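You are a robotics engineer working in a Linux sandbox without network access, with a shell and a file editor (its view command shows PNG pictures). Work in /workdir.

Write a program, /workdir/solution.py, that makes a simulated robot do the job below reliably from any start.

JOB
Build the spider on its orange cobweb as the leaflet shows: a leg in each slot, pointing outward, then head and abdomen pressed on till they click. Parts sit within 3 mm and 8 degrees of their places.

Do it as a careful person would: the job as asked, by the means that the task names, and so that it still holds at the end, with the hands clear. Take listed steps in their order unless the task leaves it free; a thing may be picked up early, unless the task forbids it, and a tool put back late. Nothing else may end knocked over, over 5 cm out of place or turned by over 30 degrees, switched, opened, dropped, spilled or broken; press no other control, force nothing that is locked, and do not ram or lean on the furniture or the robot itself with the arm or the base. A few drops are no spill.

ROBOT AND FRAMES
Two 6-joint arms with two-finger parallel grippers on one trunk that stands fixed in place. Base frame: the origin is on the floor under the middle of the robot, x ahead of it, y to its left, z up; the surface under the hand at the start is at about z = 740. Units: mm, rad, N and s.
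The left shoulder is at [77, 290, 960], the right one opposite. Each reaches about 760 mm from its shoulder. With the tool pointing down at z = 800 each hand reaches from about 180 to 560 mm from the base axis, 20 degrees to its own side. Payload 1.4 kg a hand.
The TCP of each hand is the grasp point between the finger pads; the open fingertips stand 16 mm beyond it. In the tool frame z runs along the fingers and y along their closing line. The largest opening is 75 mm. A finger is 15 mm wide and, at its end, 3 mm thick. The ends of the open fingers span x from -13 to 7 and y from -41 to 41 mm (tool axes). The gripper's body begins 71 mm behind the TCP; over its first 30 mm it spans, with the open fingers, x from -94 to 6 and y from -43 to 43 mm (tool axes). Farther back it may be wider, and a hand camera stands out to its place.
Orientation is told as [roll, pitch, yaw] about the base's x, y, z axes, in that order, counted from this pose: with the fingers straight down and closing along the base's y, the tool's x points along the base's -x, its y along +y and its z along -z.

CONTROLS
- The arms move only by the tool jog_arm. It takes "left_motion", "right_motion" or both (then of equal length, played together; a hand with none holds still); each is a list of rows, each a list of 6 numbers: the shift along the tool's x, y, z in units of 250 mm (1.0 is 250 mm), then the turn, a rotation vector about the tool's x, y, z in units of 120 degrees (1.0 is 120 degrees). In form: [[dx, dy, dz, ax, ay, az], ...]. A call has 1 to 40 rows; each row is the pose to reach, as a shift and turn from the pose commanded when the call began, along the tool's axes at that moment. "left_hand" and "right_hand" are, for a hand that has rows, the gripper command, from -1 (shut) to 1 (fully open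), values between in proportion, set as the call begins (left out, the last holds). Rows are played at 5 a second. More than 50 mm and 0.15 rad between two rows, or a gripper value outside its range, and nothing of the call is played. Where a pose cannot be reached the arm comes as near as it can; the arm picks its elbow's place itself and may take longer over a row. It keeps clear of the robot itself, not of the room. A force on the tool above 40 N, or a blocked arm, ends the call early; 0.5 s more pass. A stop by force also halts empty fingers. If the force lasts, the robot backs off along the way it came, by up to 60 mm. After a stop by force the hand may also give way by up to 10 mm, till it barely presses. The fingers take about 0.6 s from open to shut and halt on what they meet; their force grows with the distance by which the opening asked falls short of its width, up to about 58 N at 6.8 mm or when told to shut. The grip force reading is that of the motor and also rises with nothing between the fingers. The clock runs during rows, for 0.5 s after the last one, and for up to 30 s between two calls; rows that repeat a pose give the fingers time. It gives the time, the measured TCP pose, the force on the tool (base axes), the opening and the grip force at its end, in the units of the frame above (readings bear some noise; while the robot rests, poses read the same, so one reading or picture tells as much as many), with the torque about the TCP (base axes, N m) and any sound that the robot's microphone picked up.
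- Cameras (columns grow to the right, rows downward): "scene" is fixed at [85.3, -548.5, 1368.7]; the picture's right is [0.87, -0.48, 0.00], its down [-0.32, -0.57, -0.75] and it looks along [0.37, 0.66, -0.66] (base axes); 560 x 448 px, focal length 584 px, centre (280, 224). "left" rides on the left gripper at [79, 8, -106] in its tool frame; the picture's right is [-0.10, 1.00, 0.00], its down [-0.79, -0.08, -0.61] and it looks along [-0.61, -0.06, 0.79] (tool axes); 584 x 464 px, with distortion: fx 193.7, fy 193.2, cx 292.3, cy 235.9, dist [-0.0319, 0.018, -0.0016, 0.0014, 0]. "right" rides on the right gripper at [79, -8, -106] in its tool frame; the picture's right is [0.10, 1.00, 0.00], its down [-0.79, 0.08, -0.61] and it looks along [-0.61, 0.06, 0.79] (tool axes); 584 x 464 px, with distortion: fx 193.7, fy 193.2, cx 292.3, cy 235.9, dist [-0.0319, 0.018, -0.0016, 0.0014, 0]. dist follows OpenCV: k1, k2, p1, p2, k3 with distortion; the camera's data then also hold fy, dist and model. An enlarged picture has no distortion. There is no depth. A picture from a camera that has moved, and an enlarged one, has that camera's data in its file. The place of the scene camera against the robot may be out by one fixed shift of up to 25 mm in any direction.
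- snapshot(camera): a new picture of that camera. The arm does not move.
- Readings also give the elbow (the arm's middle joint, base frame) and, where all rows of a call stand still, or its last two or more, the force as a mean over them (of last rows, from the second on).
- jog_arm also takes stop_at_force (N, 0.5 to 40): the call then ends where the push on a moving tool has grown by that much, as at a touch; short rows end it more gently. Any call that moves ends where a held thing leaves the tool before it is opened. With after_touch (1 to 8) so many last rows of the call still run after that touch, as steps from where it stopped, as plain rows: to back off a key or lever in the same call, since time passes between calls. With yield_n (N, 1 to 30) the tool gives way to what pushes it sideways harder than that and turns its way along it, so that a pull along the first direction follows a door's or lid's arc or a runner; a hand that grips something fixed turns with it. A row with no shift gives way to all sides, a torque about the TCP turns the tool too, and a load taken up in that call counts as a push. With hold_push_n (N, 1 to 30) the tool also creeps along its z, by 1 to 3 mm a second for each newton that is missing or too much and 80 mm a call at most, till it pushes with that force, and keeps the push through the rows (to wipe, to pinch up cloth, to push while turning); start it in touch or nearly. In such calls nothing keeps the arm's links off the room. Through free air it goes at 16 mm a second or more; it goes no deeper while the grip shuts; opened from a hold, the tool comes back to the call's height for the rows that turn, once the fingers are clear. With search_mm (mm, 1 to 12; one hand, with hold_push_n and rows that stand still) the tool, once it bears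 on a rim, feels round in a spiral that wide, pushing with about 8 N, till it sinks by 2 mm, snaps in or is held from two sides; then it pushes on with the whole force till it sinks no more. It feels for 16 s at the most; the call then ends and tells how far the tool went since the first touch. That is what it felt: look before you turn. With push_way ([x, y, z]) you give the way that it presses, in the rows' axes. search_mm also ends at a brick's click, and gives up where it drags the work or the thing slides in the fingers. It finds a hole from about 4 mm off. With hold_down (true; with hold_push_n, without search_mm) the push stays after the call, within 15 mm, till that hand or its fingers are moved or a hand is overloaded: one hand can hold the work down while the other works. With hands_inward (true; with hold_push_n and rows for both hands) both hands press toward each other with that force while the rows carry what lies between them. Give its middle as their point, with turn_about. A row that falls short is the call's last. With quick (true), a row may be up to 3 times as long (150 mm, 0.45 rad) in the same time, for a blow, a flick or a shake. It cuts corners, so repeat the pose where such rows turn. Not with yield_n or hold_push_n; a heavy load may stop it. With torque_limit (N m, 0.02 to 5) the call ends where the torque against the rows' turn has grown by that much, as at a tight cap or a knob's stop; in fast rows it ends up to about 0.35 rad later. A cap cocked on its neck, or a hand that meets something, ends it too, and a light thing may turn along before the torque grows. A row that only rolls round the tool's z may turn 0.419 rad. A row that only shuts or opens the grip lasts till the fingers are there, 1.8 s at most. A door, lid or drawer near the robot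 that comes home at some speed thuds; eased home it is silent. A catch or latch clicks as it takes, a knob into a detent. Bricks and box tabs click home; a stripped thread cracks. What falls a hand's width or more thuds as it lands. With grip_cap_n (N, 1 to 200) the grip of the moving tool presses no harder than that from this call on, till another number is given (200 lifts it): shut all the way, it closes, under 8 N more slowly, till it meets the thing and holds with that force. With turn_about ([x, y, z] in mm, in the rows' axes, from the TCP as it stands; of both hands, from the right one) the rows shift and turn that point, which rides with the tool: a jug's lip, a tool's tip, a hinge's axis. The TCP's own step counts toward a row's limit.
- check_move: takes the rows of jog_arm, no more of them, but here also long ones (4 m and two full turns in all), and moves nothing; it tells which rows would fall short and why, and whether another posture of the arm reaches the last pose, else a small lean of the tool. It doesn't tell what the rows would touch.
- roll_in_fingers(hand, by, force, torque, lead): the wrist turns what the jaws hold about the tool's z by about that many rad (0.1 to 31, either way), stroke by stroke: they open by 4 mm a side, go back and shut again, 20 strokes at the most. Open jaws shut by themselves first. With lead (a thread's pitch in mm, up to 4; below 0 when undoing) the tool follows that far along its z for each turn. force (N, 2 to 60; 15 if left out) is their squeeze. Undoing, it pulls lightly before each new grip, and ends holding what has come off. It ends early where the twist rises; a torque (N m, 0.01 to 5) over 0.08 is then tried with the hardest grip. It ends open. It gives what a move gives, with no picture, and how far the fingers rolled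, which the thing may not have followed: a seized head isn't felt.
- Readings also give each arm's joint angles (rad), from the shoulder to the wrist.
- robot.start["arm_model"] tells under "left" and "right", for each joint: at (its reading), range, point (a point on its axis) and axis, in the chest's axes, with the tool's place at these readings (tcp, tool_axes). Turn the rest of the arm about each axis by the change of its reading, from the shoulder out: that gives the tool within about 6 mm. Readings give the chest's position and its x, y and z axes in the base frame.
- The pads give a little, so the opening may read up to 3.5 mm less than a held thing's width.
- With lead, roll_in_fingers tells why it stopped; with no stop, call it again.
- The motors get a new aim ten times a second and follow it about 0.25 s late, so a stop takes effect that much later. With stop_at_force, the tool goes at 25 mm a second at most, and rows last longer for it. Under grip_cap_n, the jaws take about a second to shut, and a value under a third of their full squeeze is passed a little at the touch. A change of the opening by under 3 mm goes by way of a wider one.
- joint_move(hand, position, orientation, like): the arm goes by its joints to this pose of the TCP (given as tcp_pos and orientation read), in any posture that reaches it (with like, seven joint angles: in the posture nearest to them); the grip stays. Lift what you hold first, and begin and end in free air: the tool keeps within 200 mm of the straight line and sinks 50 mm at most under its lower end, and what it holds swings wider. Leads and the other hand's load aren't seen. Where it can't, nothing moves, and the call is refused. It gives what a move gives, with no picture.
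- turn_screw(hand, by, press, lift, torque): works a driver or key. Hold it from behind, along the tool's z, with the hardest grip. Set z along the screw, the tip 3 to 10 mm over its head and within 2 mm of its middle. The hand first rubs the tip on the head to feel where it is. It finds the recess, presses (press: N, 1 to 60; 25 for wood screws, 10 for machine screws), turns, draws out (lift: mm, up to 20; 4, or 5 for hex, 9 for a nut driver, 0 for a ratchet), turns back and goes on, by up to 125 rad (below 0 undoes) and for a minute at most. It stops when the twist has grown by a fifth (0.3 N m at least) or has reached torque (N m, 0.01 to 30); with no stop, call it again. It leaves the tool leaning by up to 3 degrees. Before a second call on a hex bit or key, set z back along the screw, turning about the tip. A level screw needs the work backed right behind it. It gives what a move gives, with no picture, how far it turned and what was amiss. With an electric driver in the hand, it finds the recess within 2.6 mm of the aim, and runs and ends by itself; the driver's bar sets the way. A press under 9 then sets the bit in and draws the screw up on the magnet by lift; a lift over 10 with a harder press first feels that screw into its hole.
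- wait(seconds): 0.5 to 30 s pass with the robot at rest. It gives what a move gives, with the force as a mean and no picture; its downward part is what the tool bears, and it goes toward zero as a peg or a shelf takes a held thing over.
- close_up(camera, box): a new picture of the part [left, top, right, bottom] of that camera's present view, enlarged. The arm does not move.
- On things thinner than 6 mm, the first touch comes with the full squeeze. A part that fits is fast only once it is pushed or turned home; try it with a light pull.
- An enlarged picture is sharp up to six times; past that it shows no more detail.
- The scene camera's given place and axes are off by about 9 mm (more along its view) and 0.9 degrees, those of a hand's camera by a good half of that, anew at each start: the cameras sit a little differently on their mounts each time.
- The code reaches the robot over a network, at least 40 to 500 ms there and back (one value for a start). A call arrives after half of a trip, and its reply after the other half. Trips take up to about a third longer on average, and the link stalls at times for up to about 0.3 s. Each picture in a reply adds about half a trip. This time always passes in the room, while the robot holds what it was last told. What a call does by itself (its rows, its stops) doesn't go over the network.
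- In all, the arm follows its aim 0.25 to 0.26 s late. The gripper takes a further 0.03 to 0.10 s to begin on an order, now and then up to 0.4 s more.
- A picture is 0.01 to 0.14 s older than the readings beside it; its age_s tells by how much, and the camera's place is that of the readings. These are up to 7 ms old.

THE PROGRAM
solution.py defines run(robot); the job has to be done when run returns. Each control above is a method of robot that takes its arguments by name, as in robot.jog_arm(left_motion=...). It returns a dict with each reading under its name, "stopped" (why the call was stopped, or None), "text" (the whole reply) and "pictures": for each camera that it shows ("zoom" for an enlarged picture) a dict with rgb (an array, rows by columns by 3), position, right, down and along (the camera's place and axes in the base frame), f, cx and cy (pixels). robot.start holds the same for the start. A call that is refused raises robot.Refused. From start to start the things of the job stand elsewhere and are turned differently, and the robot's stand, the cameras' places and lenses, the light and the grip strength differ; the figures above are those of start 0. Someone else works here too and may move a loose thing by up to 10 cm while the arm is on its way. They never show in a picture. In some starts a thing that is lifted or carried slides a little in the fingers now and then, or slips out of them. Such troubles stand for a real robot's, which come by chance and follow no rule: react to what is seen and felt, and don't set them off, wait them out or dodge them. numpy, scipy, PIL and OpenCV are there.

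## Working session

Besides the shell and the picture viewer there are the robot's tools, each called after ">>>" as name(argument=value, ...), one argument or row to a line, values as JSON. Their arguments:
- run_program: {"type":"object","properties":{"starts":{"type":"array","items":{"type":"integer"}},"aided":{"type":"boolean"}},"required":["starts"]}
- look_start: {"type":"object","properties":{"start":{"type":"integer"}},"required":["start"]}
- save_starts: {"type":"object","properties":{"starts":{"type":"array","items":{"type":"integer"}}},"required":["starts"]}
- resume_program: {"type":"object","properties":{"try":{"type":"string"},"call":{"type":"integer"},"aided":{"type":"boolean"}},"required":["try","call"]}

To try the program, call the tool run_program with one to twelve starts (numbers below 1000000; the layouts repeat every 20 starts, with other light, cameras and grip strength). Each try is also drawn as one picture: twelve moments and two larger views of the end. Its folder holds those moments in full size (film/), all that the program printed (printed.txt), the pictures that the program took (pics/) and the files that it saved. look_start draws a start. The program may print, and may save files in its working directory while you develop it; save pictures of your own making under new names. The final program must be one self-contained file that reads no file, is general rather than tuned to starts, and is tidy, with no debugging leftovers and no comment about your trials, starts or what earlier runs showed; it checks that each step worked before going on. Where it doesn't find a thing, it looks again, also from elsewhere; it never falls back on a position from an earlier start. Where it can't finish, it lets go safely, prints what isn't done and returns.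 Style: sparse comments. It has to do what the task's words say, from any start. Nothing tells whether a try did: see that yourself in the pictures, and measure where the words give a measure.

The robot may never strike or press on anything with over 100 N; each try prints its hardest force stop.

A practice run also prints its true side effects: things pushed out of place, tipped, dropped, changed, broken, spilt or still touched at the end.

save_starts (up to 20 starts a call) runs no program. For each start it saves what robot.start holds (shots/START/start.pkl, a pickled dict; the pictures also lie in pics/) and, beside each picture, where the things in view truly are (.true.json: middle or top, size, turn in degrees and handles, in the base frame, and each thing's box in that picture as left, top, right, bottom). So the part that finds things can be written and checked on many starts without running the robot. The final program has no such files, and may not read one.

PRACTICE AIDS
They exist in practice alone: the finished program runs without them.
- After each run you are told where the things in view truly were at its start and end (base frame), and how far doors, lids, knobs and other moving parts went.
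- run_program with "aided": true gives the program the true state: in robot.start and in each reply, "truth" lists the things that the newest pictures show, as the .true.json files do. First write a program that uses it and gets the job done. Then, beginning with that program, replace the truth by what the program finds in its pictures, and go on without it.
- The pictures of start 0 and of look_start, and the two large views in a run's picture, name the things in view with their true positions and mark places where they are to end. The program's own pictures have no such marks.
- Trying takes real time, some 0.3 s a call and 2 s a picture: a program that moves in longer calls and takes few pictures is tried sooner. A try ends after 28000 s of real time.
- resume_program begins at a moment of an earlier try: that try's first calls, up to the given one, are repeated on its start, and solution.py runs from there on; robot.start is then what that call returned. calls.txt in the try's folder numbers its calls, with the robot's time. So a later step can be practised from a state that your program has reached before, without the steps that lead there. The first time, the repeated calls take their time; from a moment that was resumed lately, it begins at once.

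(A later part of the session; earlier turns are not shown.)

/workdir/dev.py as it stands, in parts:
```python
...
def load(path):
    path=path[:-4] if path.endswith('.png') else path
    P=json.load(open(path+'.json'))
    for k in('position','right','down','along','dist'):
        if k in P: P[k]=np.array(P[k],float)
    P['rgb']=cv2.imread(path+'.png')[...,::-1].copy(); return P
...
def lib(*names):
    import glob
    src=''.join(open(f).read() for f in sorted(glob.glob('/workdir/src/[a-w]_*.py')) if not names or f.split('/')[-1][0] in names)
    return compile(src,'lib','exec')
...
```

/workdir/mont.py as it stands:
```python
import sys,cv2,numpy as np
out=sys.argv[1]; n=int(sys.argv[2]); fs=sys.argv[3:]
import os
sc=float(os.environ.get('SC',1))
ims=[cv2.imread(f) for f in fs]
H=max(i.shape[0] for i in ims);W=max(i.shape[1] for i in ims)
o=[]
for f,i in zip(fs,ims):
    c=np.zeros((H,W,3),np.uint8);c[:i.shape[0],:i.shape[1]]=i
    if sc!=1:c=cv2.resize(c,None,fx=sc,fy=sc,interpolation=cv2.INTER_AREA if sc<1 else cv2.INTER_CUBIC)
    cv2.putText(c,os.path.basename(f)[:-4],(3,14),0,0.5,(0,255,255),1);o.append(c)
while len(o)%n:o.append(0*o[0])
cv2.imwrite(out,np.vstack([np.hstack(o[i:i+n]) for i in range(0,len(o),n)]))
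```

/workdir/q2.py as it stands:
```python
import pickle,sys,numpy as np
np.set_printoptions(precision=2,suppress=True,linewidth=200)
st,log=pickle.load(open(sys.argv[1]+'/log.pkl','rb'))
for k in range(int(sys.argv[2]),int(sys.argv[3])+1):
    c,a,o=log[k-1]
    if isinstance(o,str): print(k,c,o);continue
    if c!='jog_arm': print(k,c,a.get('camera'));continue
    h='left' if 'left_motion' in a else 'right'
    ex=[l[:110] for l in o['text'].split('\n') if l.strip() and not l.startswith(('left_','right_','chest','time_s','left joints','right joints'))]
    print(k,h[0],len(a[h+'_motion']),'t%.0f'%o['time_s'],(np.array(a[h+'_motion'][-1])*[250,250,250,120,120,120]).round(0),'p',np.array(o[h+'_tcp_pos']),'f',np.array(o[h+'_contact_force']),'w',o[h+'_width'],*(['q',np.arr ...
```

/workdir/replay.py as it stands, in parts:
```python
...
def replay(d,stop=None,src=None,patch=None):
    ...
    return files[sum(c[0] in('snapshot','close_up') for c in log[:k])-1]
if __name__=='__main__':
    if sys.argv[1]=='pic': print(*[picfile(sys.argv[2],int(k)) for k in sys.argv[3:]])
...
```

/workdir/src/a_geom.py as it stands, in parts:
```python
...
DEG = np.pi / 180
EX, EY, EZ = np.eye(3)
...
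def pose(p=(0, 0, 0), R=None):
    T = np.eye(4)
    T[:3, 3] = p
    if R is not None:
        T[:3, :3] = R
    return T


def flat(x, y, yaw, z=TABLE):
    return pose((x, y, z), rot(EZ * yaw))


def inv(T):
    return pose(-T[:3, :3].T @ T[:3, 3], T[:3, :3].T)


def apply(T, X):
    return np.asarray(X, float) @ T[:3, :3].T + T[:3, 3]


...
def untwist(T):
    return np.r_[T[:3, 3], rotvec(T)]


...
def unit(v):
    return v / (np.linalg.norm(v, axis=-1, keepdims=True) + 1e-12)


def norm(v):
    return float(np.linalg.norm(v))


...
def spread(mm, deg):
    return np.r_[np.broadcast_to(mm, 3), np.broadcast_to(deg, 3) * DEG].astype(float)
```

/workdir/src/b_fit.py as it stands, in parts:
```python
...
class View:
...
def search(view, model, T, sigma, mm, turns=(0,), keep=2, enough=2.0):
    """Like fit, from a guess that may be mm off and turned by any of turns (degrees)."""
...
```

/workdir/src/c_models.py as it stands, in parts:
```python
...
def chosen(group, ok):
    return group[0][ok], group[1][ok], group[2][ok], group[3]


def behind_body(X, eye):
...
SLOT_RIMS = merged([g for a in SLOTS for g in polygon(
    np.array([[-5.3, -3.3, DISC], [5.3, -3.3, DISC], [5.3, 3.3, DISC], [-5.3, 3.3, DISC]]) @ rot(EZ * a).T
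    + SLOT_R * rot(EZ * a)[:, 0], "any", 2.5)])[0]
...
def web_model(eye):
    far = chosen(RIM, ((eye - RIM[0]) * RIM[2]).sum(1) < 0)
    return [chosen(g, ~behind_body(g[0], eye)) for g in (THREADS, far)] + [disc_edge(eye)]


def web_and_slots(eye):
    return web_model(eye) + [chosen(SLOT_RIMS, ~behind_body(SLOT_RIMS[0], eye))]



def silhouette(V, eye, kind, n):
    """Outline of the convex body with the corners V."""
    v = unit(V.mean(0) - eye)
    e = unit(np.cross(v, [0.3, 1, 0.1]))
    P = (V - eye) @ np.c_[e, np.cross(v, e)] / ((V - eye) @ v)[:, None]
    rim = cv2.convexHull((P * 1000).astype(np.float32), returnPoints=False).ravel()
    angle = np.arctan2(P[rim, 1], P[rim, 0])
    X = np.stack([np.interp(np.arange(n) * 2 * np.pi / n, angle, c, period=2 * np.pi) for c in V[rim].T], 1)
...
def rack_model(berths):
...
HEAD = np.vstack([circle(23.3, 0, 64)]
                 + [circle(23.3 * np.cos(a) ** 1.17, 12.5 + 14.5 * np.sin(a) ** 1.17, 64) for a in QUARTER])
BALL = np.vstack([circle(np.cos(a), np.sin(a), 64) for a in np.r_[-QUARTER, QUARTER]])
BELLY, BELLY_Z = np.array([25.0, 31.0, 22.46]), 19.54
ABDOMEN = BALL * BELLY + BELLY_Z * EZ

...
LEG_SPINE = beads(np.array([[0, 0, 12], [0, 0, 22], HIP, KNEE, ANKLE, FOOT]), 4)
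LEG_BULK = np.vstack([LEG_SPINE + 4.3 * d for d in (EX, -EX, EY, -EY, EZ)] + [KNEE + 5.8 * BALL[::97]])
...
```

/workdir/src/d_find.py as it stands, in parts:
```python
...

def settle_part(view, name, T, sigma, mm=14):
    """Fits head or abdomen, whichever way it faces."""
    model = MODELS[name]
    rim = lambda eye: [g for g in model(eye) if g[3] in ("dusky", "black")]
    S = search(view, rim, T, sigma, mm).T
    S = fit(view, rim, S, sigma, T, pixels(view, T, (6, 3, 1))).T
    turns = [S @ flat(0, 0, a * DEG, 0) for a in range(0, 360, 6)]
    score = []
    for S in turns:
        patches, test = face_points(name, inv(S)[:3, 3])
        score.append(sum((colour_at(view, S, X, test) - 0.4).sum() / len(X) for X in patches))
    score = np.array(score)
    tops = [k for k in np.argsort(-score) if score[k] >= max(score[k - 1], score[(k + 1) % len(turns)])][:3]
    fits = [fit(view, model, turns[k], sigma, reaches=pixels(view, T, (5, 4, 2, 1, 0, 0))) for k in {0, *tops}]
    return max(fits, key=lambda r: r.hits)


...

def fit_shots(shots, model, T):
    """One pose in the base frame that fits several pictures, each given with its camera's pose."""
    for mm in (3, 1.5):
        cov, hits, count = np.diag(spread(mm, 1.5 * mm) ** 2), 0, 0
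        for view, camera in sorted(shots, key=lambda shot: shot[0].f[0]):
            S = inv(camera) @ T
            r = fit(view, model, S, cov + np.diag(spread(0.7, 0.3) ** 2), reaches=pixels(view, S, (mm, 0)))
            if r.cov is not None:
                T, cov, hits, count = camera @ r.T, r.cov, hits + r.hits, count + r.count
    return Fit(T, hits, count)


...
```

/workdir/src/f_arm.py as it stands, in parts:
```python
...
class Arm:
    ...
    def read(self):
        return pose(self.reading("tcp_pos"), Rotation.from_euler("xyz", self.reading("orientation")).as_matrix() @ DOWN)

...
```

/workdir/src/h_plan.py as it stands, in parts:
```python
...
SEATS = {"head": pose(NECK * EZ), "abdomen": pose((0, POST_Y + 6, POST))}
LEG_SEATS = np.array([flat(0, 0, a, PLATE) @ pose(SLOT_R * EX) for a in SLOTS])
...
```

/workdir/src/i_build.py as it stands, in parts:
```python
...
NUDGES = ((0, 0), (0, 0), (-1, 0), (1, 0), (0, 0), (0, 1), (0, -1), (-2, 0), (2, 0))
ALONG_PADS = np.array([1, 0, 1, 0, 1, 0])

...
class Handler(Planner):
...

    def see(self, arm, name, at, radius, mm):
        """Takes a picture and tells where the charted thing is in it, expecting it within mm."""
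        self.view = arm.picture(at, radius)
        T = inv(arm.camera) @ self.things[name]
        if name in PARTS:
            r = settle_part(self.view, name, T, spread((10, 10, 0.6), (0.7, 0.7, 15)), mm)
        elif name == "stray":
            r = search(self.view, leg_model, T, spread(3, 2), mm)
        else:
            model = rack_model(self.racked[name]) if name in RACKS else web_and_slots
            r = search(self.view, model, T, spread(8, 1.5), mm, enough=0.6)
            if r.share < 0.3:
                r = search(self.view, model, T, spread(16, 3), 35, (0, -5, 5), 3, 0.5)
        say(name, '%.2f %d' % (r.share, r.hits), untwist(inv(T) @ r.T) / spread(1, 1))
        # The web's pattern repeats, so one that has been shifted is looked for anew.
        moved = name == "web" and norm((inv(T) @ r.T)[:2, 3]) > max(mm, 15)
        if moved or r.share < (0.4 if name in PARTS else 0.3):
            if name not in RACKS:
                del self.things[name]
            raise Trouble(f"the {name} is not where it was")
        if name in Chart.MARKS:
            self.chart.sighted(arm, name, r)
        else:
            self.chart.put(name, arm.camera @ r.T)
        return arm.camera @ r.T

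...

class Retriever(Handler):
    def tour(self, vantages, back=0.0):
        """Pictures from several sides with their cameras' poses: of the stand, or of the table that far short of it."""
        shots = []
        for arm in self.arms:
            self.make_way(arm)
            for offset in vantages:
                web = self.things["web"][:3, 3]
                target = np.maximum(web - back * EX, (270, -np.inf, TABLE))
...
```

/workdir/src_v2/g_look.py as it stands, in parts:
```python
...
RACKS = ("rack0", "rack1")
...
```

View /workdir/pics/a.png

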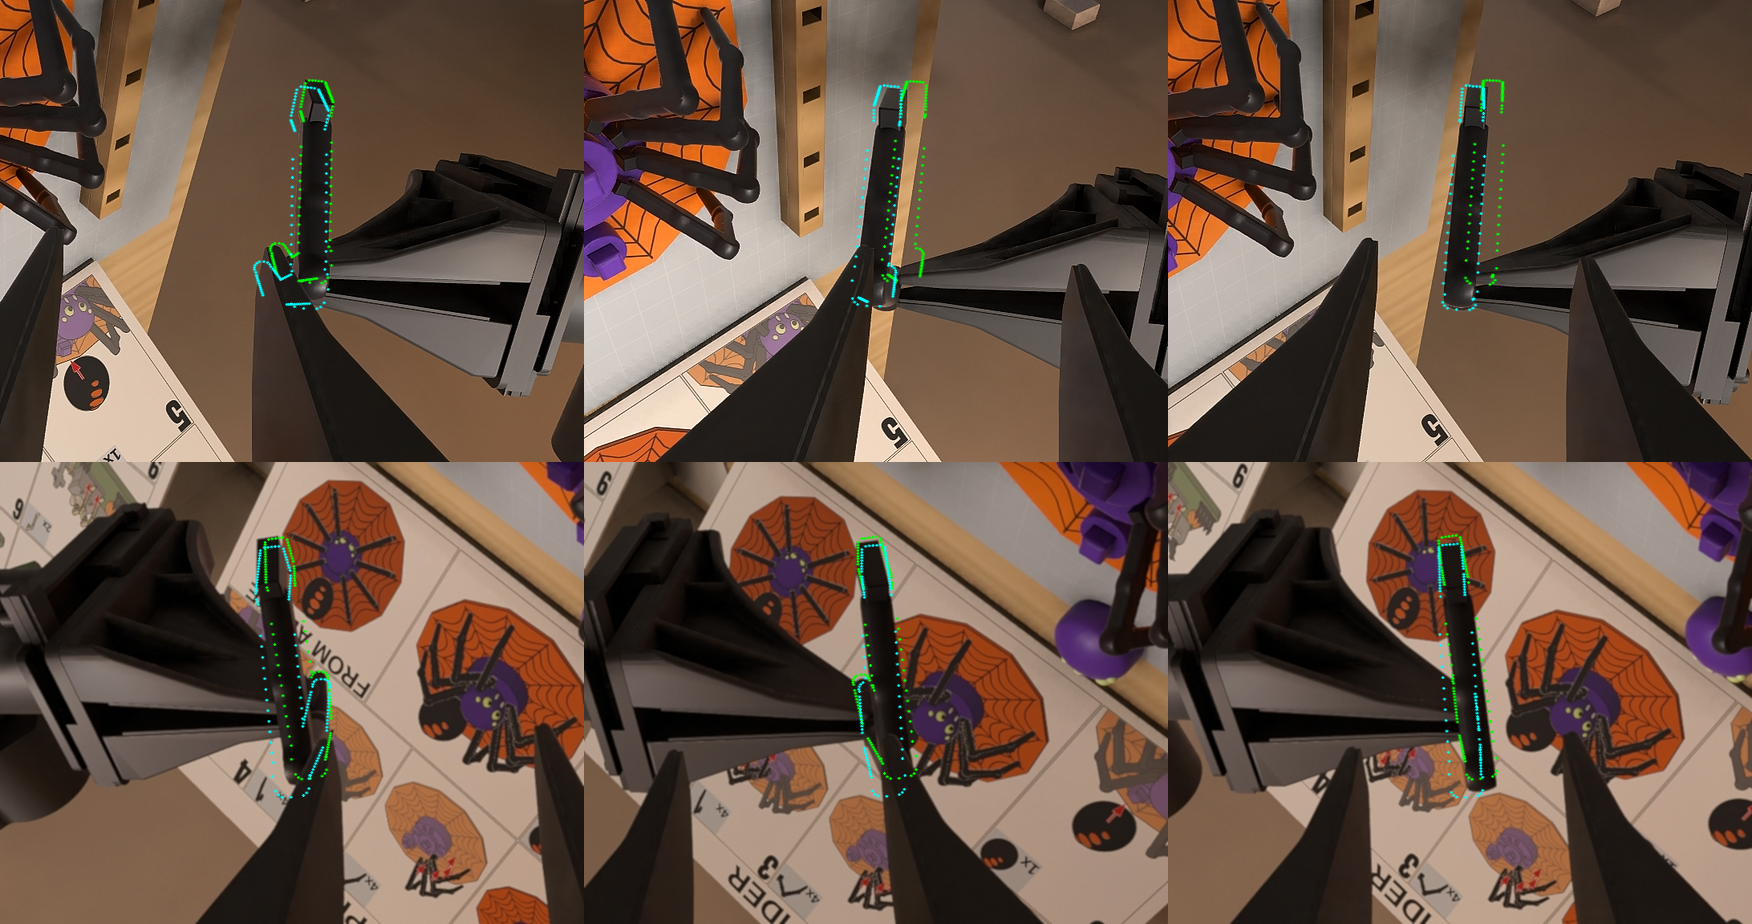

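```bash
cd /workdir; tail -12 runs/022_start4/said.txt; python3 q2.py runs/022_start4 434 444 q; awk -F'[# ]' '$2>436 && $2<470' runs/022_start1/said.txt; SC=0.7 python3 mont.py pics/a.png 4 $(python3 replay.py pic runs/022_start1 444 446 448 453 457 459 461 463)
```

```text
#423 STRAY left left 1.00 10.455556488698301 [0. 0. 0.]
#426 stray 0.78 111 [-0.31  1.75  1.42 -3.21 -0.03 -0.16]
#427 reached [ 0.58 -0.74 -1.33 -0.23 -0.01 -0.13] 1.4
#433 in hand 0.82 95 [-0.17 -1.12  0.79 -1.14  0.28 -0.06] 5.5
#439 taker sees 0.24 [  4.5    8.46 -21.03   7.21  -2.44   3.5 ]
#439 TROUBLE the right hand cannot make out the leg
#439 ASIDE stray (332.0 -162.0 5.3 y120.0 t90.0) False
#440 TROUBLE the left arm fell short: out of reach
#440 ASIDE stray (332.0 -162.0 5.3 y120.0 t90.0) False
#441 TROUBLE the left arm fell short: out of reach
#441 ASIDE stray (348.3 -164.8 5.3 y140.0 t90.0) False
#442 TROUBLE the left arm fell short: out of reach
434 r 23 t1110 [-117.  348.   39.  -49.  -20.    3.] p [362.7 -39.9 918.7] f [-3.1 -2.   0.6] w 39.5 q [0.43 0.14 0.   2.24 0.01 1.01 0.66]
435 close_up right
436 r 4 t1112 [-3. 66.  0. -0.  0.  0.] p [354.2   5.9 967. ] f [ 0.4 -0.1 -1.5] w 39.5 q [0.56 0.1  0.   2.08 0.14 1.09 0.76]
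437 close_up right
438 r 3 t1114 [  1. -25.  -1.   0.  -0.   0.] p [356.8 -13.6 949.5] f [2.3 2.6 0.6] w 39.5 q [0.51 0.1  0.   2.15 0.09 1.06 0.73]
439 close_up right
440 l 40 t1122 [  94.   45.  115.   59.  -38. -163.] p [391.3 -18.1 896.9] f [ 2.9  9.4 -2.9] w 5.5 q [ 0.68  0.79  0.    1.07  1.11  1.27 -0.22] left hand out of reach, approached as far as the arm can: row 25 (row 25: the arm would meet the other arm; sh
441 l 25 t1124 [-17. -95.  46.  -4.  28. 112.] p [391.3 -18.1 896.8] f [ 5.1  8.6 -1.9] w 5.5 q [ 0.68  0.79  0.    1.07  1.11  1.27 -0.22] left hand out of reach, approached as far as the arm can: row 2 (row 2: the arm would meet the other arm; shor
442 l 21 t1125 [ -23. -103.   50.   -7.   28.   92.] p [391.2 -18.2 896.8] f [ 4.7  8.2 -1.5] w 5.5 q [ 0.68  0.79  0.    1.07  1.11  1.27 -0.22] left hand out of reach, approached as far as the arm can: row 2 (row 2: the arm would meet the other arm; shor
443 l 16 t1129 [ 381.  103. -190.  -19.    5.  -53.] p [245.3 386.3 955. ] f [-2.5 -1.1 -2.7] w 5.5 q [-0.38 -0.04  0.    1.98  1.26  1.54 -0.38]
444 r 25 t1135 [  35. -230. -315.   49.   20.   -4.] p [ 259.4 -388.5  960.4] f [-0.8  0.4  0.5] w 39.6 q [-0.35 -0.09  0.    1.99  1.2   1.57 -0.39]
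#438 abdomen 0.71 113 [-2.23 16.48 -2.19  1.16 -0.2   0.28]
#442 in hand 0.67 78 [-0.05 -1.85 -0.12  0.6   0.1  -0.52] 48.3
#442 held [-0.03 -2.05  1.12 -0.44  0.13 -0.13] 48.3
#444 web 0.53 170 [ 0.64  0.12 -0.27 -0.03 -0.27 -0.02]
#444 in hand 0.55 63 [ 0.06  0.75 -0.49 -0.33 -0.2  -1.13] 48.3
#446 web 0.43 93 [ 1.57 -0.66 -0.19 -0.24  0.17  0.02]
#448 web 0.31 60 [ 1.83 -1.8   0.47 -0.09  0.1  -0.  ]
#449 aimed (0, 0) [ 0.16 -0.03 11.34  0.06 -0.08  0.14]
#450 DOWN [ 0.25 -0.19  8.25  0.17 -0.09  0.14] [ 2.5 -2.4  5.8] False
#451 MORE 6.467459927009486 12.9
#453 web 0.23 49 [0.74 0.04 0.91 0.05 0.12 0.13]
#453 TROUBLE the web is not where it was
#459 web 0.50 166 [ 0.56  1.21  0.18  0.35 -0.09  0.47]
#459 in hand 0.47 53 [-0.05  0.5  -0.6  -1.28  0.04  0.44] 48.3
#461 web 0.43 93 [ 1.18 -0.35  0.07 -0.17 -0.22 -0.  ]
#463 web 0.29 57 [ 1.25 -0.36  0.47  0.15  0.08  0.15]
#463 TROUBLE the web is not where it was
#467 ASIDE abdomen (301.0 127.2 0.0 y-21.9 t0.0) False
```

View /workdir/pics/a.png

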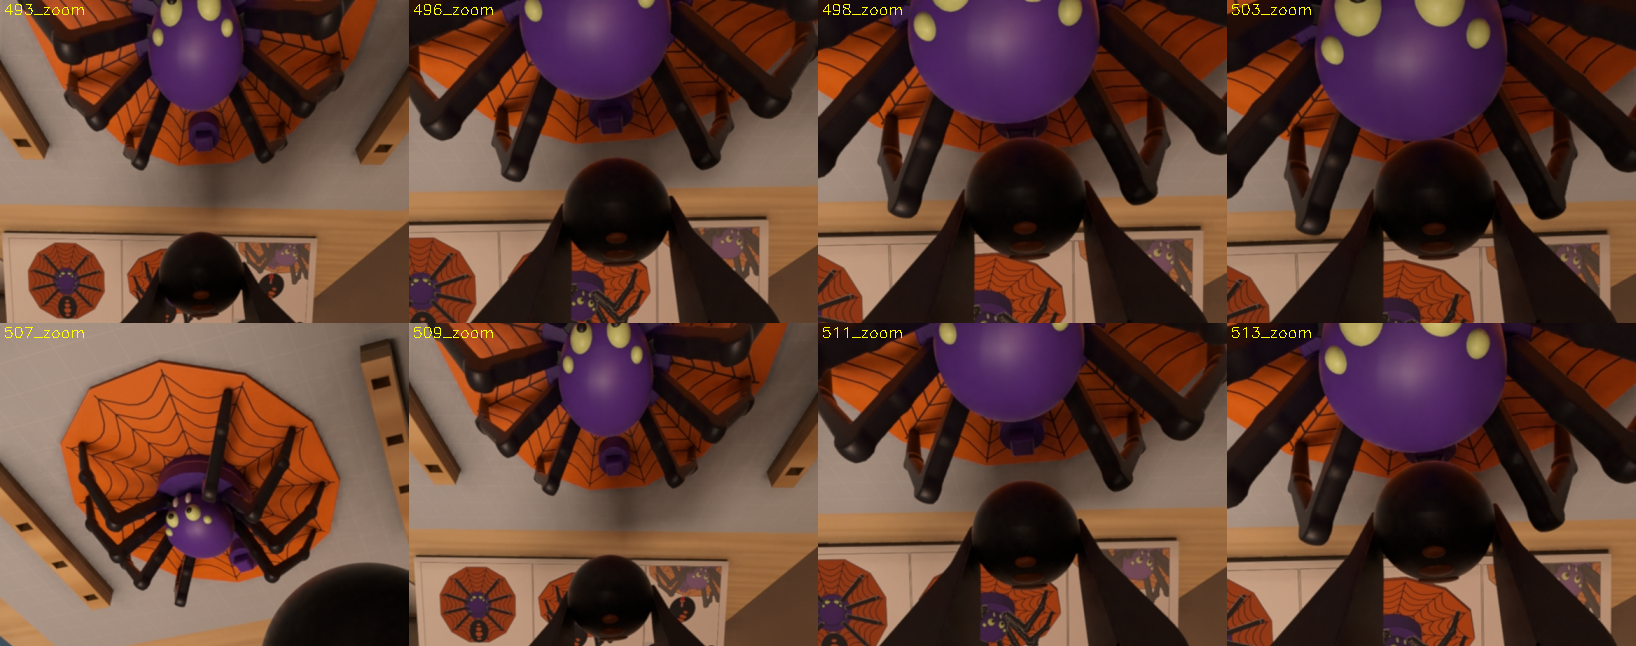

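```bash
cd /workdir; grep -h "CHECK" runs/01[5-8]*/said.txt runs/02[12]*/said.txt | awk '{print $3,$4,$5,$6,$7,$8}' | head -70 | paste - - ; ls -d runs/01[5-8]* runs/02[12]* | tr '\n' ' '
```

```text
0.49 [0.17 0.01 0.58 0.69 0.06	0.58 [ 0.28 0.38 2.58 -0.01
0.51 [ 0.16 -0.3 0.17 -0.65	0.51 [ 0.26 0.43 -0.27 0.05
0.56 [-0.13 -0.72 -2.19 0.24 0.17	0.49 [ 1.24 -0.81 0.83 -0.38
0.41 [ 0.09 -0.57 0.28 -0.27	0.58 [ 0.21 -0.87 -0.43 -0.14
0.76 [ 0.35 0.18 1.51 0.51	0.89 [ 0.35 1.09 -2.76 0.23
0.41 [ 0.25 0.5 -0.5 0.66	0.47 [ 0.23 0.91 3.46 1.01
0.54 [ 0.1 -0.02 0.67 -0.5	0.63 [ 0.15 -0.06 0.58 0.1
0.38 [ 0.15 -0.41 -0.03 -0.19	0.38 [ 0.08 0.14 0.32 -0.12
0.51 [-0.08 1.05 1.88 0.95 -0.65	0.59 [-0.2 0.47 3.91 0.33 -0.01
0.54 [ 1.05 -0.51 -1.79 0.27	0.82 [-0.31 0.52 -2.49 0. 0.31
0.50 [ 0.2 -0.26 -0.05 -0.17	0.54 [-0.05 -0.66 -0.02 -0.33 -0.03
0.47 [ 0.04 0.04 0.19 -0.26	0.73 [ 1.19 -1.41 -0.8 -1.36
0.46 [ 0.16 0.55 -0.01 0.36	0.60 [0.22 0.31 0.14 0.92 0.01
0.46 [ 0.13 0.48 0.13 0.57	0.35 [ 0.39 0.2 -0.76 0.24
0.63 [-0.29 0.63 0.56 2.12 -0.6	0.63 [-0.1 -2.34 -2.75 1.66 -0.74
0.44 [ 0.07 -0.45 -0.33 0.08	0.51 [-0.11 -0.11 0.02 -0.81 0.2
0.54 [-0.18 -0.26 1.2 -0.22 0.12	0.43 [ 0.25 -0.4 -0.65 0.02
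0.40 [ 0.23 -1.48 -0.4 -1.48	0.35 [-0. 0.4 0.25 -0.05 -0.03
0.47 [ 0.05 -0.42 0.09 -0.43	0.42 [ 0.18 -0.96 -0.45 -1.04
0.66 [-0.5 0.43 0.62 1.41 -0.24	0.87 [ 0.35 1.52 -2.12 0.67
0.36 [ 0.35 0.45 -0.69 0.81	0.52 [-0. 0.8 -0.13 0.9 0.1
0.59 [ 0.09 0.48 -0.09 0.53	0.43 [ 0.27 0.17 0.12 0.48
0.38 [ 0.22 0.17 0.13 -0.53	0.50 [ 0.1 0.16 0.23 -0.22
0.46 [ 0.09 -0.55 -0.33 -0.39	0.44 [ 0.06 -0.56 0.41 -1.14
0.46 [ 0.03 -0.22 -0.22 0.17	0.46 [ 0.04 -0.5 9.72 0.48
0.54 [-0.26 0.59 2.14 1.71 -0.01	0.44 [ 0.1 0.22 0.08 -0.1
0.37 [ 0.02 -0.28 -0.06 0.44	0.31 [ 0.33 0.06 -1.08 -1.
0.41 [ 0.11 -0.42 0.24 0.11	0.42 [ 0.22 -0.12 -0.13 -0.12
0.69 [-0.77 0.49 0.29 2.6 -0.23	0.91 [ 0.11 0.25 -2.28 0.17
0.46 [ 0.06 0.07 0.01 -0.1	0.49 [ 0.08 0.77 -0.03 1.1
0.49 [ 0.11 0.08 0.48 -0.39	0.49 [ 0.11 0.49 -0.28 0.53
0.45 [ 0.05 0.41 -0.03 -0.45	0.53 [ 0.2 -0.74 -0.24 -0.81
0.38 [ 0.08 0.74 -0.08 -0.07	0.42 [ 0.06 -0.58 0.03 -0.78
0.72 [ 0.24 0.36 0.95 1.47	0.87 [-0.12 1.5 -1.94 0.68 -0.03
0.61 [ 0.16 0.95 -4.46 -0.09	0.34 [ 0.28 0.41 -0.41 -0.18
runs/015_start0 runs/015_start12 runs/015_start3 runs/015_start6 runs/016_start21 runs/016_start22 runs/016_start24 runs/016_start25 runs/016_start27 runs/016_start28 runs/016_start29 runs/016_start30 runs/016_start31 runs/016_start33 runs/016_start34 runs/016_start35 runs/017_start0 runs/018_start16 runs/018_start18 runs/018_start19 runs/018_start21 runs/018_start25 runs/018_start34 runs/021_start0 runs/021_start3 runs/022_start1 runs/022_start2 runs/022_start4 runs/022_start5 
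```

```bash
cd /workdir; cat > v2.py <<'E'
import sys,glob,pickle,numpy as np,io,contextlib
from replay import *
from multiprocessing import Pool
def one(d):
    got=[]
    def patch(G):
        f=G['search']
        def g(view,model,T,sigma,mm,*a,**k):
            r=f(view,model,T,sigma,mm,*a,**k)
            n=[n for n in G['MODELS'] if G['MODELS'][n] is model]
            fr=sys._getframe(1).f_code.co_name
            if n and fr not in('in_hand','settle_part'): got.append((n[0],fr,view.__dict__,T))
            return r
        G['search']=g
    with contextlib.redirect_stdout(io.StringIO()): replay(d,patch=patch)
    return [(d,)+g for g in got]
if __name__=='__main__':
    ds=sorted(glob.glob('runs/01[568]_*')+glob.glob('runs/021_*'))+['runs/022_start2']
    with Pool(2) as p: out=sum(p.map(one,ds,1),[])
    pickle.dump(out,open('checks.pkl','wb'));print(len(out),{(o[1],o[2]) for o in out})
E
time OMP_NUM_THREADS=1 python3 v2.py
```

```text
Still running in the background as job /tmp/bash_jobs.1000/5f18a826f3c9 (pid 4308).
```

```bash
cd /workdir; cat /tmp/bash_jobs.1000/5f18a826f3c9/stdout /tmp/bash_jobs.1000/5f18a826f3c9/stderr; cat > v3.py <<'E'
import pickle,numpy as np
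from dev import *
exec(lib('a','b','c'))
D=pickle.load(open('checks.pkl','rb'))
def V(d):
    v=View.__new__(View);v.__dict__=d;return v
A0,H0=ABDOMEN.copy(),HEAD.copy()
for name in('abdomen','head'):
  for sh in((0,.2,.4,.6) if name=='abdomen' else (-.4,-.2,0,.2)):
    ABDOMEN=BALL*(BELLY-sh)+BELLY_Z*EZ; HEAD=(H0-12*EZ)*(1-sh/23.3)+12*EZ
    model={'abdomen':abdomen_model,'head':head_model}[name]
    o=[]
    for d,n,fr,v,T in D:
        if n!=name: continue
        r=search(V(v),model,T,spread(4,4),5)
        c=(inv(T)@r.T@np.r_[0,0,19 if n=='abdomen' else 12,1])[:3]-[0,0,19 if n=='abdomen' else 12]
        ray=unit(15*EZ-inv(T)[:3,3]);a=c@ray
        o.append([r.share,a,*(c-a*ray),*c,*(untwist(inv(T)@r.T)[3:]/DEG)])
    o=np.array(o);print(name,sh,len(o),'med',np.median(o,0),'\n     mad',1.48*np.median(abs(o-np.median(o,0)),0),'min share',o[:,0].min())
E
python3 v3.py
```

```text
90 {('head', 'see'), ('abdomen', 'fit_part'), ('head', 'fit_part'), ('abdomen', 'see')}

real	11m37.264s
user	22m11.157s
sys	0m8.416s
abdomen 0 45 med [ 0.82  2.33  0.08 -0.31 -0.24  0.09  0.57 -2.12  0.31 -0.1   0.  ] 
     mad [0.09 1.56 0.22 0.46 0.36 0.42 1.08 1.   0.51 0.27 0.44] min share 0.0
abdomen 0.2 45 med [ 0.79  1.23  0.07 -0.33 -0.26  0.09  0.19 -1.25  0.35 -0.09  0.  ] 
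     mad [0.13 1.15 0.24 0.49 0.38 0.37 0.6  0.9  0.51 0.3  0.49] min share 0.0
abdomen 0.4 45 med [ 0.78  0.04  0.08 -0.34 -0.28  0.09 -0.33 -0.33  0.29 -0.08  0.  ] 
     mad [0.15 0.64 0.22 0.55 0.42 0.3  0.49 0.83 0.69 0.29 0.57] min share 0.0
abdomen 0.6 45 med [ 0.72 -0.84  0.09 -0.35 -0.3   0.06 -1.06  0.4   0.39 -0.15 -0.04] 
     mad [0.2  0.9  0.23 0.6  0.45 0.21 0.93 0.7  0.65 0.32 0.6 ] min share 0.0
head -0.4 45 med [ 0.71  1.66 -0.38 -0.17  0.39 -0.21 -0.22 -1.04  1.14 -0.09  0.02] 
     mad [0.05 1.13 1.28 0.57 0.44 2.43 0.66 0.88 0.74 0.63 0.48] min share 0.04408763156217687
head -0.2 45 med [ 0.71  0.53 -0.38 -0.07  0.37 -0.4  -0.1  -0.05  1.01 -0.11  0.03] 
     mad [0.07 0.7  1.25 0.6  0.49 1.85 0.52 1.34 0.71 0.69 0.56] min share 0.05443818709429572
head 0 45 med [ 0.7  -0.52 -0.4   0.03  0.37  0.06  0.08  0.76  0.9  -0.21 -0.01] 
     mad [0.07 0.91 1.19 0.62 0.51 0.73 0.39 1.15 0.72 0.6  0.45] min share 0.04517448930179371
head 0.2 45 med [ 0.66 -1.34 -0.37  0.14  0.41  0.22  0.17  1.2   0.75 -0.05  0.04] 
     mad [0.07 1.   1.19 0.63 0.47 0.94 0.44 1.14 1.07 1.03 0.68] min share 0.04413435879875632
```

```bash
cd /workdir; cp -r src src_v3; python3 - <<'E'
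import re
def sub(f,a,b,n=1):
    s=open(f).read(); assert s.count(a)>=1,(f,a); open(f,'w').write(s.replace(a,b) if n==0 else s.replace(a,b,n))
c='src/c_models.py'
sub(c,"ABDOMEN = BALL * BELLY + BELLY_Z * EZ","ABDOMEN = BALL * (BELLY - 0.4) + BELLY_Z * EZ")
sub(c,"""    return web_model(eye) + [chosen(SLOT_RIMS, ~behind_body(SLOT_RIMS[0], eye))]


""","""    return web_model(eye) + [chosen(SLOT_RIMS, ~behind_body(SLOT_RIMS[0], eye))]


def screened(model, X):
    \"\"\"The model less what lies behind the points X.\"\"\"
    def visible(eye):
        screen = cKDTree(unit(X - eye))
        return [chosen(g, screen.query(unit(g[0] - eye))[0] > 2.5 / norm(eye)) for g in model(eye)]
    return visible if len(X) else model

""")
d='src/d_find.py'
sub(d,"def fit_shots(shots, model, T):","def fit_shots(shots, model, T, doubts=(3, 1.5)):")
sub(d,"    for mm in (3, 1.5):\n","    for mm in doubts:\n")
i='src/i_build.py'
sub(i,"""            model = rack_model(self.racked[name]) if name in RACKS else web_and_slots
""","""            model = rack_model(self.racked[name]) if name in RACKS else screened(web_and_slots, self.over_web())
""")
sub(i,"""    def see(self, arm, name, at, radius, mm):
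""","""    def over_web(self):
        \"\"\"Points of all that stands on the stand or is held, in the stand's axes.\"\"\"
        X = [apply(LEG_SEATS[s], LEG_BULK) for s in self.filled] + [apply(SEATS[n], SKINS[n]) for n in self.fitted]
        if self.hold:
            X.append(apply(inv(self.things["web"]) @ self.hold.place, SKINS.get(self.hold.name, LEG_BULK)))
        return np.vstack(X + [np.zeros((0, 3))])

    def see(self, arm, name, at, radius, mm):
""")
sub(i,"ALONG_PADS = ","SKINS = {\"head\": HEAD, \"abdomen\": ABDOMEN}\nALONG_PADS = ")
E
cat > v4.py <<'E'
"""harvest web sightings (view, T, screen, mm) and tours from logs"""
import sys,glob,pickle,numpy as np,io,contextlib
from replay import *
from multiprocessing import Pool
def one(d):
    got=[];tours=[]
    def patch(G):
        see=G['Handler'].see;tour=G['Retriever'].tour
        def g(self,arm,name,at,radius,mm):
            T=G['inv'](arm.camera)@self.things[name];web=self.things.get('web')
            hold=self.hold and (self.hold.name,G['inv'](web)@self.hold.place)
            try: return see(self,arm,name,at,radius,mm)
            finally:
                if name=='web' and (len(self.filled)>5 or len(got)%3==0): got.append((d,len(G['LOG']),self.view.__dict__|{'rgb':self.view.rgb.astype(np.float16)},T,list(self.filled),list(self.fitted),hold,mm))
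                elif name=='web': got.append(None)
        G['Handler'].see=g
        def t(self,*a):
            s=tour(self,*a);tours.append((d,len(G['LOG']),[(v.__dict__|{'rgb':v.rgb.astype(np.float16)},c) for v,c in s],self.things['web'],list(self.filled),a));return s
        G['Retriever'].tour=t
    with contextlib.redirect_stdout(io.StringIO()): replay(d,patch=patch,stop=330 if d.endswith('5') else None)
    return [g for g in got if g],tours
if __name__=='__main__':
    ds=sorted(glob.glob('runs/02[12]_*'))
    with Pool(2) as p: out=p.map(one,ds,1)
    pickle.dump(sum([o[0] for o in out],[]),open('sees.pkl','wb'));pickle.dump(sum([o[1] for o in out],[]),open('tours.pkl','wb'))
E
time OMP_NUM_THREADS=1 python3 v4.py; ls -la *.pkl; df -h . | tail -1
```

```text
-rw-r--r-- 1 agent agent 308699366 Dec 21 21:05 checks.pkl
-rw-r--r-- 1 agent agent     40124 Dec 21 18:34 probe1.pkl
-rw-r--r-- 1 agent agent 396724407 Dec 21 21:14 sees.pkl
-rw-r--r-- 1 agent agent 355937582 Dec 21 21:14 tours.pkl
/dev/vda        252G  4.4G   77G   6% /
real	7m50.801s
user	12m31.055s
sys	0m14.337s
```

```bash
cd /workdir; rm checks.pkl; cat > v5.py <<'E'
import pickle,numpy as np,time
from dev import *
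exec(lib())
def V(d):
    v=View.__new__(View);v.__dict__=dict(d,rgb=d['rgb'].astype(np.float32));return v
D=pickle.load(open('sees.pkl','rb'));rng=np.random.default_rng(0)
o=[]
for d,k,v,T,filled,fitted,hold,mm in D:
    if len(filled)<8 and rng.random()<0.6: continue
    X=[apply(LEG_SEATS[s],LEG_BULK) for s in filled]+[apply(SEATS[n],SKINS[n]) for n in fitted]
    if hold: X.append(apply(hold[1],SKINS.get(hold[0],LEG_BULK)))
    X=np.vstack(X+[np.zeros((0,3))]);v=V(v);m=screened(web_and_slots,X)
    t=time.time();a=search(v,web_and_slots,T,spread(8,1.5),mm,enough=0.6);t1=time.time()
    b=search(v,m,T,spread(8,1.5),mm,enough=0.75);t2=time.time()
    an=rng.uniform(0,6.3);W=T@flat(*(rng.uniform(30,90)*np.array([np.cos(an),np.sin(an)])),rng.normal(0,.1),0)
    c=search(v,m,W,spread(8,1.5),mm,enough=0.75)
    e=untwist(inv(a.T)@b.T)/spread(1,1)
    o.append([a.share,b.share,b.hits,c.share,c.hits,norm(e[:3]),t1-t,t2-t1])
    if b.share<0.6 or c.share>0.33 or norm(e[:3])>1: print(d[5:],k,len(filled),fitted,hold and hold[0],np.array(o[-1]),e)
o=np.array(o);print(len(o));print(np.percentile(o,[0,5,50,95,100],axis=0))
E
OMP_NUM_THREADS=1 python3 v5.py &
cat > v6.py <<'E'
import pickle,numpy as np,time
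from dev import *
exec(lib())
def V(d):
    v=View.__new__(View);v.__dict__=dict(d,rgb=d['rgb'].astype(np.float32));return v
for d,k,s,web,filled,a in pickle.load(open('tours.pkl','rb')):
    if len(a)>1 and a[1]: continue
    s=[(V(v),c) for v,c in s][::2]
    print(d[5:],k,len(s),''.join('x' if j in filled else '.' for j in range(8)),np.array([fit_shots(s,leg_model,web@S,(0.7,)).share for S in LEG_SEATS]),'up5',np.array([fit_shots(s,leg_model,web@S@pose(-5*EZ),(0.7,)).share for S in LEG_SEATS[:4]]))
E
OMP_NUM_THREADS=1 python3 v6.py > v6.txt; wait; cat v6.txt
```

```text
022_start5 35 0 [] None [ 0.07  0.07 38.98  0.09 39.56  0.    0.21  0.18] [0. 0. 0. 0. 0. 0.]
122
[[  0.07   0.07  33.     0.     0.     0.     0.05   0.05]
 [  0.4    0.8   72.05   0.05   2.81   0.     0.06   0.05]
 [  0.64   0.93 220.46   0.08  16.5    0.04   0.11   0.08]
 [  0.95   0.99 448.16   0.15  43.61   0.13   0.23   0.15]
 [  0.98   1.   545.97   0.24  83.93   0.29   0.27   0.24]]
021_start0 233 2 xxxxxxxx [0.72 0.61 0.51 0.69 0.73 0.71 0.52 0.72] up5 [0.29 0.51 0.46 0.39]
021_start0 253 6 x..xxx.x [0.65 0.61 0.56 0.66 0.72 0.67 0.57 0.66] up5 [0.16 0.56 0.51 0.57]
021_start0 273 6 x..xxxxx [0.64 0.6  0.56 0.65 0.72 0.68 0.55 0.67] up5 [0.28 0.56 0.52 0.55]
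021_start0 293 6 xx.xxxxx [0.64 0.61 0.57 0.66 0.73 0.67 0.56 0.67] up5 [0.45 0.56 0.5  0.59]
021_start3 219 2 xxxxxxxx [0.71 0.57 0.66 0.67 0.73 0.56 0.66 0.68] up5 [0.38 0.48 0.46 0.26]
021_start3 239 6 xxxxx.xx [0.69 0.63 0.68 0.65 0.67 0.61 0.64 0.61] up5 [0.31 0.54 0.6  0.54]
022_start1 185 6 xxxxxx.. [0.66 0.6  0.6  0.68 0.67 0.69 0.09 0.09] up5 [0.46 0.45 0.55 0.56]
022_start1 293 6 xxxxxxx. [0.65 0.61 0.59 0.68 0.67 0.66 0.52 0.08] up5 [0.41 0.43 0.5  0.58]
022_start1 359 2 xxxxxxxx [0.73 0.61 0.52 0.69 0.74 0.67 0.47 0.72] up5 [0.33 0.38 0.42 0.38]
022_start1 379 6 xx.xxx.x [0.65 0.62 0.59 0.66 0.68 0.66 0.59 0.69] up5 [0.33 0.5  0.51 0.57]
022_start1 399 6 xxxxxx.x [0.65 0.59 0.6  0.67 0.67 0.67 0.6  0.68] up5 [0.41 0.46 0.56 0.59]
022_start2 131 6 xxx..... [0.63 0.58 0.55 0.66 0.09 0.07 0.05 0.07] up5 [0.46 0.43 0.5  0.57]
022_start2 211 6 xxxxxx.. [0.62 0.59 0.57 0.69 0.72 0.66 0.27 0.09] up5 [0.44 0.49 0.53 0.56]
022_start2 270 2 xxxxxxxx [0.71 0.68 0.6  0.7  0.7  0.71 0.47 0.74] up5 [0.24 0.48 0.54 0.42]
022_start4 162 6 xxx..... [0.66 0.57 0.6  0.67 0.07 0.07 0.06 0.05] up5 [0.46 0.53 0.52 0.6 ]
022_start4 214 6 xxxxx... [0.65 0.59 0.59 0.7  0.67 0.11 0.11 0.06] up5 [0.39 0.52 0.45 0.65]
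022_start5 125 6 xx...... [0.7  0.66 0.06 0.07 0.06 0.08 0.09 0.08] up5 [0.56 0.6  0.11 0.13]
022_start5 298 6 xxxx...x [0.68 0.61 0.57 0.67 0.69 0.09 0.1  0.65] up5 [0.56 0.56 0.41 0.58]
```

```bash
cd /workdir; cat > v6.py <<'E'
import pickle,numpy as np,time
from dev import *
exec(lib())
def V(d):
    v=View.__new__(View);v.__dict__=dict(d,rgb=d['rgb'].astype(np.float32));return v
def dev(s,seat,T,db):
    r=fit_shots(s,leg_model,T,db);return np.linalg.norm(apply(inv(seat)@r.T,LEG_SPINE)-LEG_SPINE,axis=1).max()
for d,k,s,web,filled,a in pickle.load(open('tours.pkl','rb')):
    if len(a)>1 and a[1] or len(filled)<6: continue
    s=[(V(v),c) for v,c in s][::2]
    print(d[5:],k,len(s),np.array([dev(s,web@S,web@S,(0.7,)) for S in LEG_SEATS]).round(1),'up5',np.array([dev(s,web@S@pose(-5*EZ),web@S@pose(-5*EZ),(0.7,)) for S in LEG_SEATS]).round(1))
E
OMP_NUM_THREADS=1 python3 v6.py
```

```text
021_start0 233 2 [0.5 1.3 0.6 0.8 0.7 1.1 0.9 0.7] up5 [3.  3.3 1.8 2.4 2.3 2.9 2.8 3.5]
021_start0 273 6 [0.4 1.  1.  0.5 0.8 0.8 0.6 0.9] up5 [4.5 5.2 4.7 4.8 2.1 4.8 5.1 5. ]
021_start0 293 6 [0.6 1.  1.  0.8 0.6 0.5 0.6 1.2] up5 [4.9 4.9 4.8 5.2 1.5 4.7 5.  5.1]
021_start3 219 2 [0.7 0.6 1.6 0.5 0.3 0.5 1.6 0.7] up5 [3.  1.4 2.6 2.  2.7 2.7 3.2 2.6]
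021_start3 239 6 [0.3 0.8 1.2 0.3 0.5 0.5 0.8 0.2] up5 [3.9 5.  5.3 4.8 4.1 2.4 4.5 4.2]
022_start1 185 6 [0.8 0.6 1.3 1.  0.4 0.7 4.8 2. ] up5 [4.7 2.6 4.8 5.1 4.  4.6 2.3 2.1]
022_start1 293 6 [0.8 0.6 1.4 0.9 0.5 0.3 2.7 3.3] up5 [4.4 2.5 4.7 5.  4.1 4.5 5.2 1.9]
022_start1 359 2 [0.7 1.4 1.3 0.6 0.7 1.2 1.6 0.4] up5 [2.1 2.2 2.5 3.1 3.1 3.2 1.9 4.1]
022_start1 379 6 [0.8 0.5 1.8 1.  0.4 0.3 1.5 0.6] up5 [3.4 3.8 4.8 5.1 1.6 4.5 4.9 5. ]
022_start1 399 6 [0.8 0.5 1.7 1.  0.6 0.5 1.5 0.6] up5 [4.5 3.4 4.9 5.1 2.5 4.8 4.9 5.2]
022_start2 211 6 [0.6 0.9 0.7 0.4 0.7 0.4 3.2 1.7] up5 [4.8 4.7 4.9 5.2 1.9 4.7 3.5 2.4]
022_start2 270 2 [0.7 1.1 0.8 0.4 1.  1.  0.7 1.2] up5 [3.3 2.6 2.1 3.7 2.6 3.3 2.5 4.6]
```

```bash
cd /workdir; for d in runs/01[568]_*; do echo $d $(grep -E "TROUBLE|Trouble|lost|DROP" $d/said.txt $d/printed.txt -h | head -3 | cut -c1-90 | tr '\n' ';'); done; cat runs/01[568]_*/said.txt runs/02[12]_*/said.txt | grep "in hand" | tr -d '[]' | awk '{d=sqrt($6*$6+$7*$7+$8*$8); if (d>1.5 && $NF<12) print}' | head -40
```

```text
runs/015_start0
runs/015_start12
runs/015_start3
runs/015_start6 #116 TROUBLE lost sight of the web;Trying again: lost sight of the web;
runs/016_start21 #252 TROUBLE the head would not go in;#303 TROUBLE the head would not go in;#352 TROUBLE the head would not go in;
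runs/016_start22
runs/016_start24
runs/016_start25 #335 TROUBLE the abdomen would not go in;#402 TROUBLE the abdomen would not go in;#469 TROUBLE the abdomen would not go in;
runs/016_start27
runs/016_start28
runs/016_start29 #27 TROUBLE lost sight of the abdomen;Trying again: lost sight of the abdomen;
runs/016_start30 #93 TROUBLE the left arm was stopped: stopped in row 29 (left hand): the held thing left t;#93 DROPPED leg;#227 TROUBLE no leg is left in the racks;
runs/016_start31 #251 TROUBLE lost sight of the abdomen;Trying again: lost sight of the abdomen;
runs/016_start33
runs/016_start34 #30 TROUBLE the left arm was stopped: stopped in row 9 (left hand): the held thing left th;#125 TROUBLE the leg would not go in;#180 TROUBLE the leg would not go in;
runs/016_start35 #212 TROUBLE the leg would not go in;
runs/018_start16 #202 TROUBLE the head stands otherwise than charted;#244 TROUBLE lost sight of the abdomen;Trying again: lost sight of the abdomen;
runs/018_start18
runs/018_start19 #196 TROUBLE lost sight of the head;Trying again: lost sight of the head;
runs/018_start21 #189 TROUBLE the head stands otherwise than charted;
runs/018_start25
runs/018_start34 #222 TROUBLE the head did not click;#226 TROUBLE lost sight of the web;#258 TROUBLE could not find: web;
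#109 in hand 0.60 24  0.04  0.11 -4.04 -0.02  1.11  0.66 7.1
#147 in hand 0.34 11 -1.33  0.3  -4.29 -0.36  0.27 -0.02 6.9
#164 in hand 0.58 23  0.89 -0.71 -3.3  -0.96  2.15 -0.31 7.0
#166 in hand 0.10 3 -0.96 -0.13 -2.94 -0.06 -2.4  -0.09 7.0
#170 in hand 0.39 15 -0.86  0.01 -3.15 -0.61  0.69  0.05 6.9
#174 in hand 0.45 17 -0.98  0.06 -3.48 -0.61  0.49  0.07 6.9
#194 in hand 0.82 36  0.63 -0.43 -3.39 -0.82  3.89 -0.45 6.7
#196 in hand 0.72 28  0.8  -0.48 -2.26 -0.38  2.22 -0.94 6.7
#200 in hand 0.74 29  0.57 -0.6  -1.81 -0.65  2.53 -0.72 6.7
#41 in hand 0.61 23 -0.47 -0.18 -2.07 -0.13 -0.83  0.05 6.9
#66 in hand 0.90 35  0.17  0.35 -2.08  0.49  1.85  0.16 7.0
#103 in hand 0.63 26  0.91  0.24  1.89 -0.14  1.01 -0.04 7.0
#158 in hand 0.81 32  0.76 -0.23 -1.75 -0.37  1.13 -0.38 6.7
#76 in hand 0.73 29  0.15  0.07 -1.78 -0.33  0.79  0.68 6.6
#114 in hand 0.67 26 -1.25  0.16 -3.09  0.67  3.48 -0.07 7.1
#150 in hand 0.73 30  0.11 -0.09 -1.53 -0.17  0.72 -0.11 6.9
#191 in hand 1.00 43  0.89  0.21 -1.47  0.26  2.16  0.26 7.2
#197 in hand 0.55 22  0.19  0.21 -2.57  0.18  1.41  0.5  7.2
#201 in hand 0.60 26  0.02  0.04 -6.11 -0.4   3.32  0.02 7.2
#68 in hand 0.66 26  0.01 -0.04  1.5  -0.06 -0.48 -0.2  7.1
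#85 in hand 0.98 41 -0.36  0.26 -1.51  0.22  1.15  0.6  6.9
#87 in hand 0.50 20 -0.7   0.   -2.43  0.22 -0.32 -0.08 6.9
#126 in hand 0.47 14  1.27 -0.42  4.08 -0.18  4.53 -0.02 6.8
#163 in hand 0.63 27  0.25 -0.1  -1.55 -0.31  0.8  -0.07 7.0
#165 in hand 0.27 10 -1.33 -1.08 -2.05  0.33 -3.53 -0.18 7.0
#183 in hand 0.23 9 -0.46 -0.09 -1.77  0.13  1.57 -0.02 7.1
#201 in hand 0.31 13 -0.58 -0.84 -1.84  0.18 -1.18 -0.16 7.2
#205 in hand 0.80 33  0.45 -0.44 -1.51 -0.37  2.65 -0.71 7.2
#226 in hand 1.00 41  0.71  0.37 -1.31  0.41  2.83  0.27 6.8
#228 in hand 0.33 15 -1.41  1.29 -0.85 -0.1  -3.03 -0.43 6.8
#38 in hand 0.60 24 -0.11  0.59 -1.86  1.    1.74  0.19 6.9
#54 in hand 0.97 39  0.36  0.15 -1.94  0.09  1.16  0.49 7.0
#56 in hand 0.81 34  0.09  0.23 -1.74  0.2   2.01  0.58 7.0
#58 in hand 0.72 28  0.54  0.42 -1.69  0.49  1.65  0.62 7.0
#114 in hand 0.68 28  0.42 -0.27 -1.68 -0.4   1.54 -0.22 6.9
#116 in hand 0.70 28  0.34 -0.15 -1.47 -0.26  0.9  -0.17 6.9
#135 in hand 0.73 30  0.47 -0.22 -1.41 -0.43  2.2  -0.43 7.1
#137 in hand 0.74 32  0.53 -0.01 -1.52  0.01  1.82 -0.31 7.1
#175 in hand 1.00 40  0.76  0.36 -1.44  0.35  2.5   0.7  7.1
#179 in hand 0.67 26 -1.18  0.3  -0.95 -0.31 -4.26 -0.45 7.1
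```

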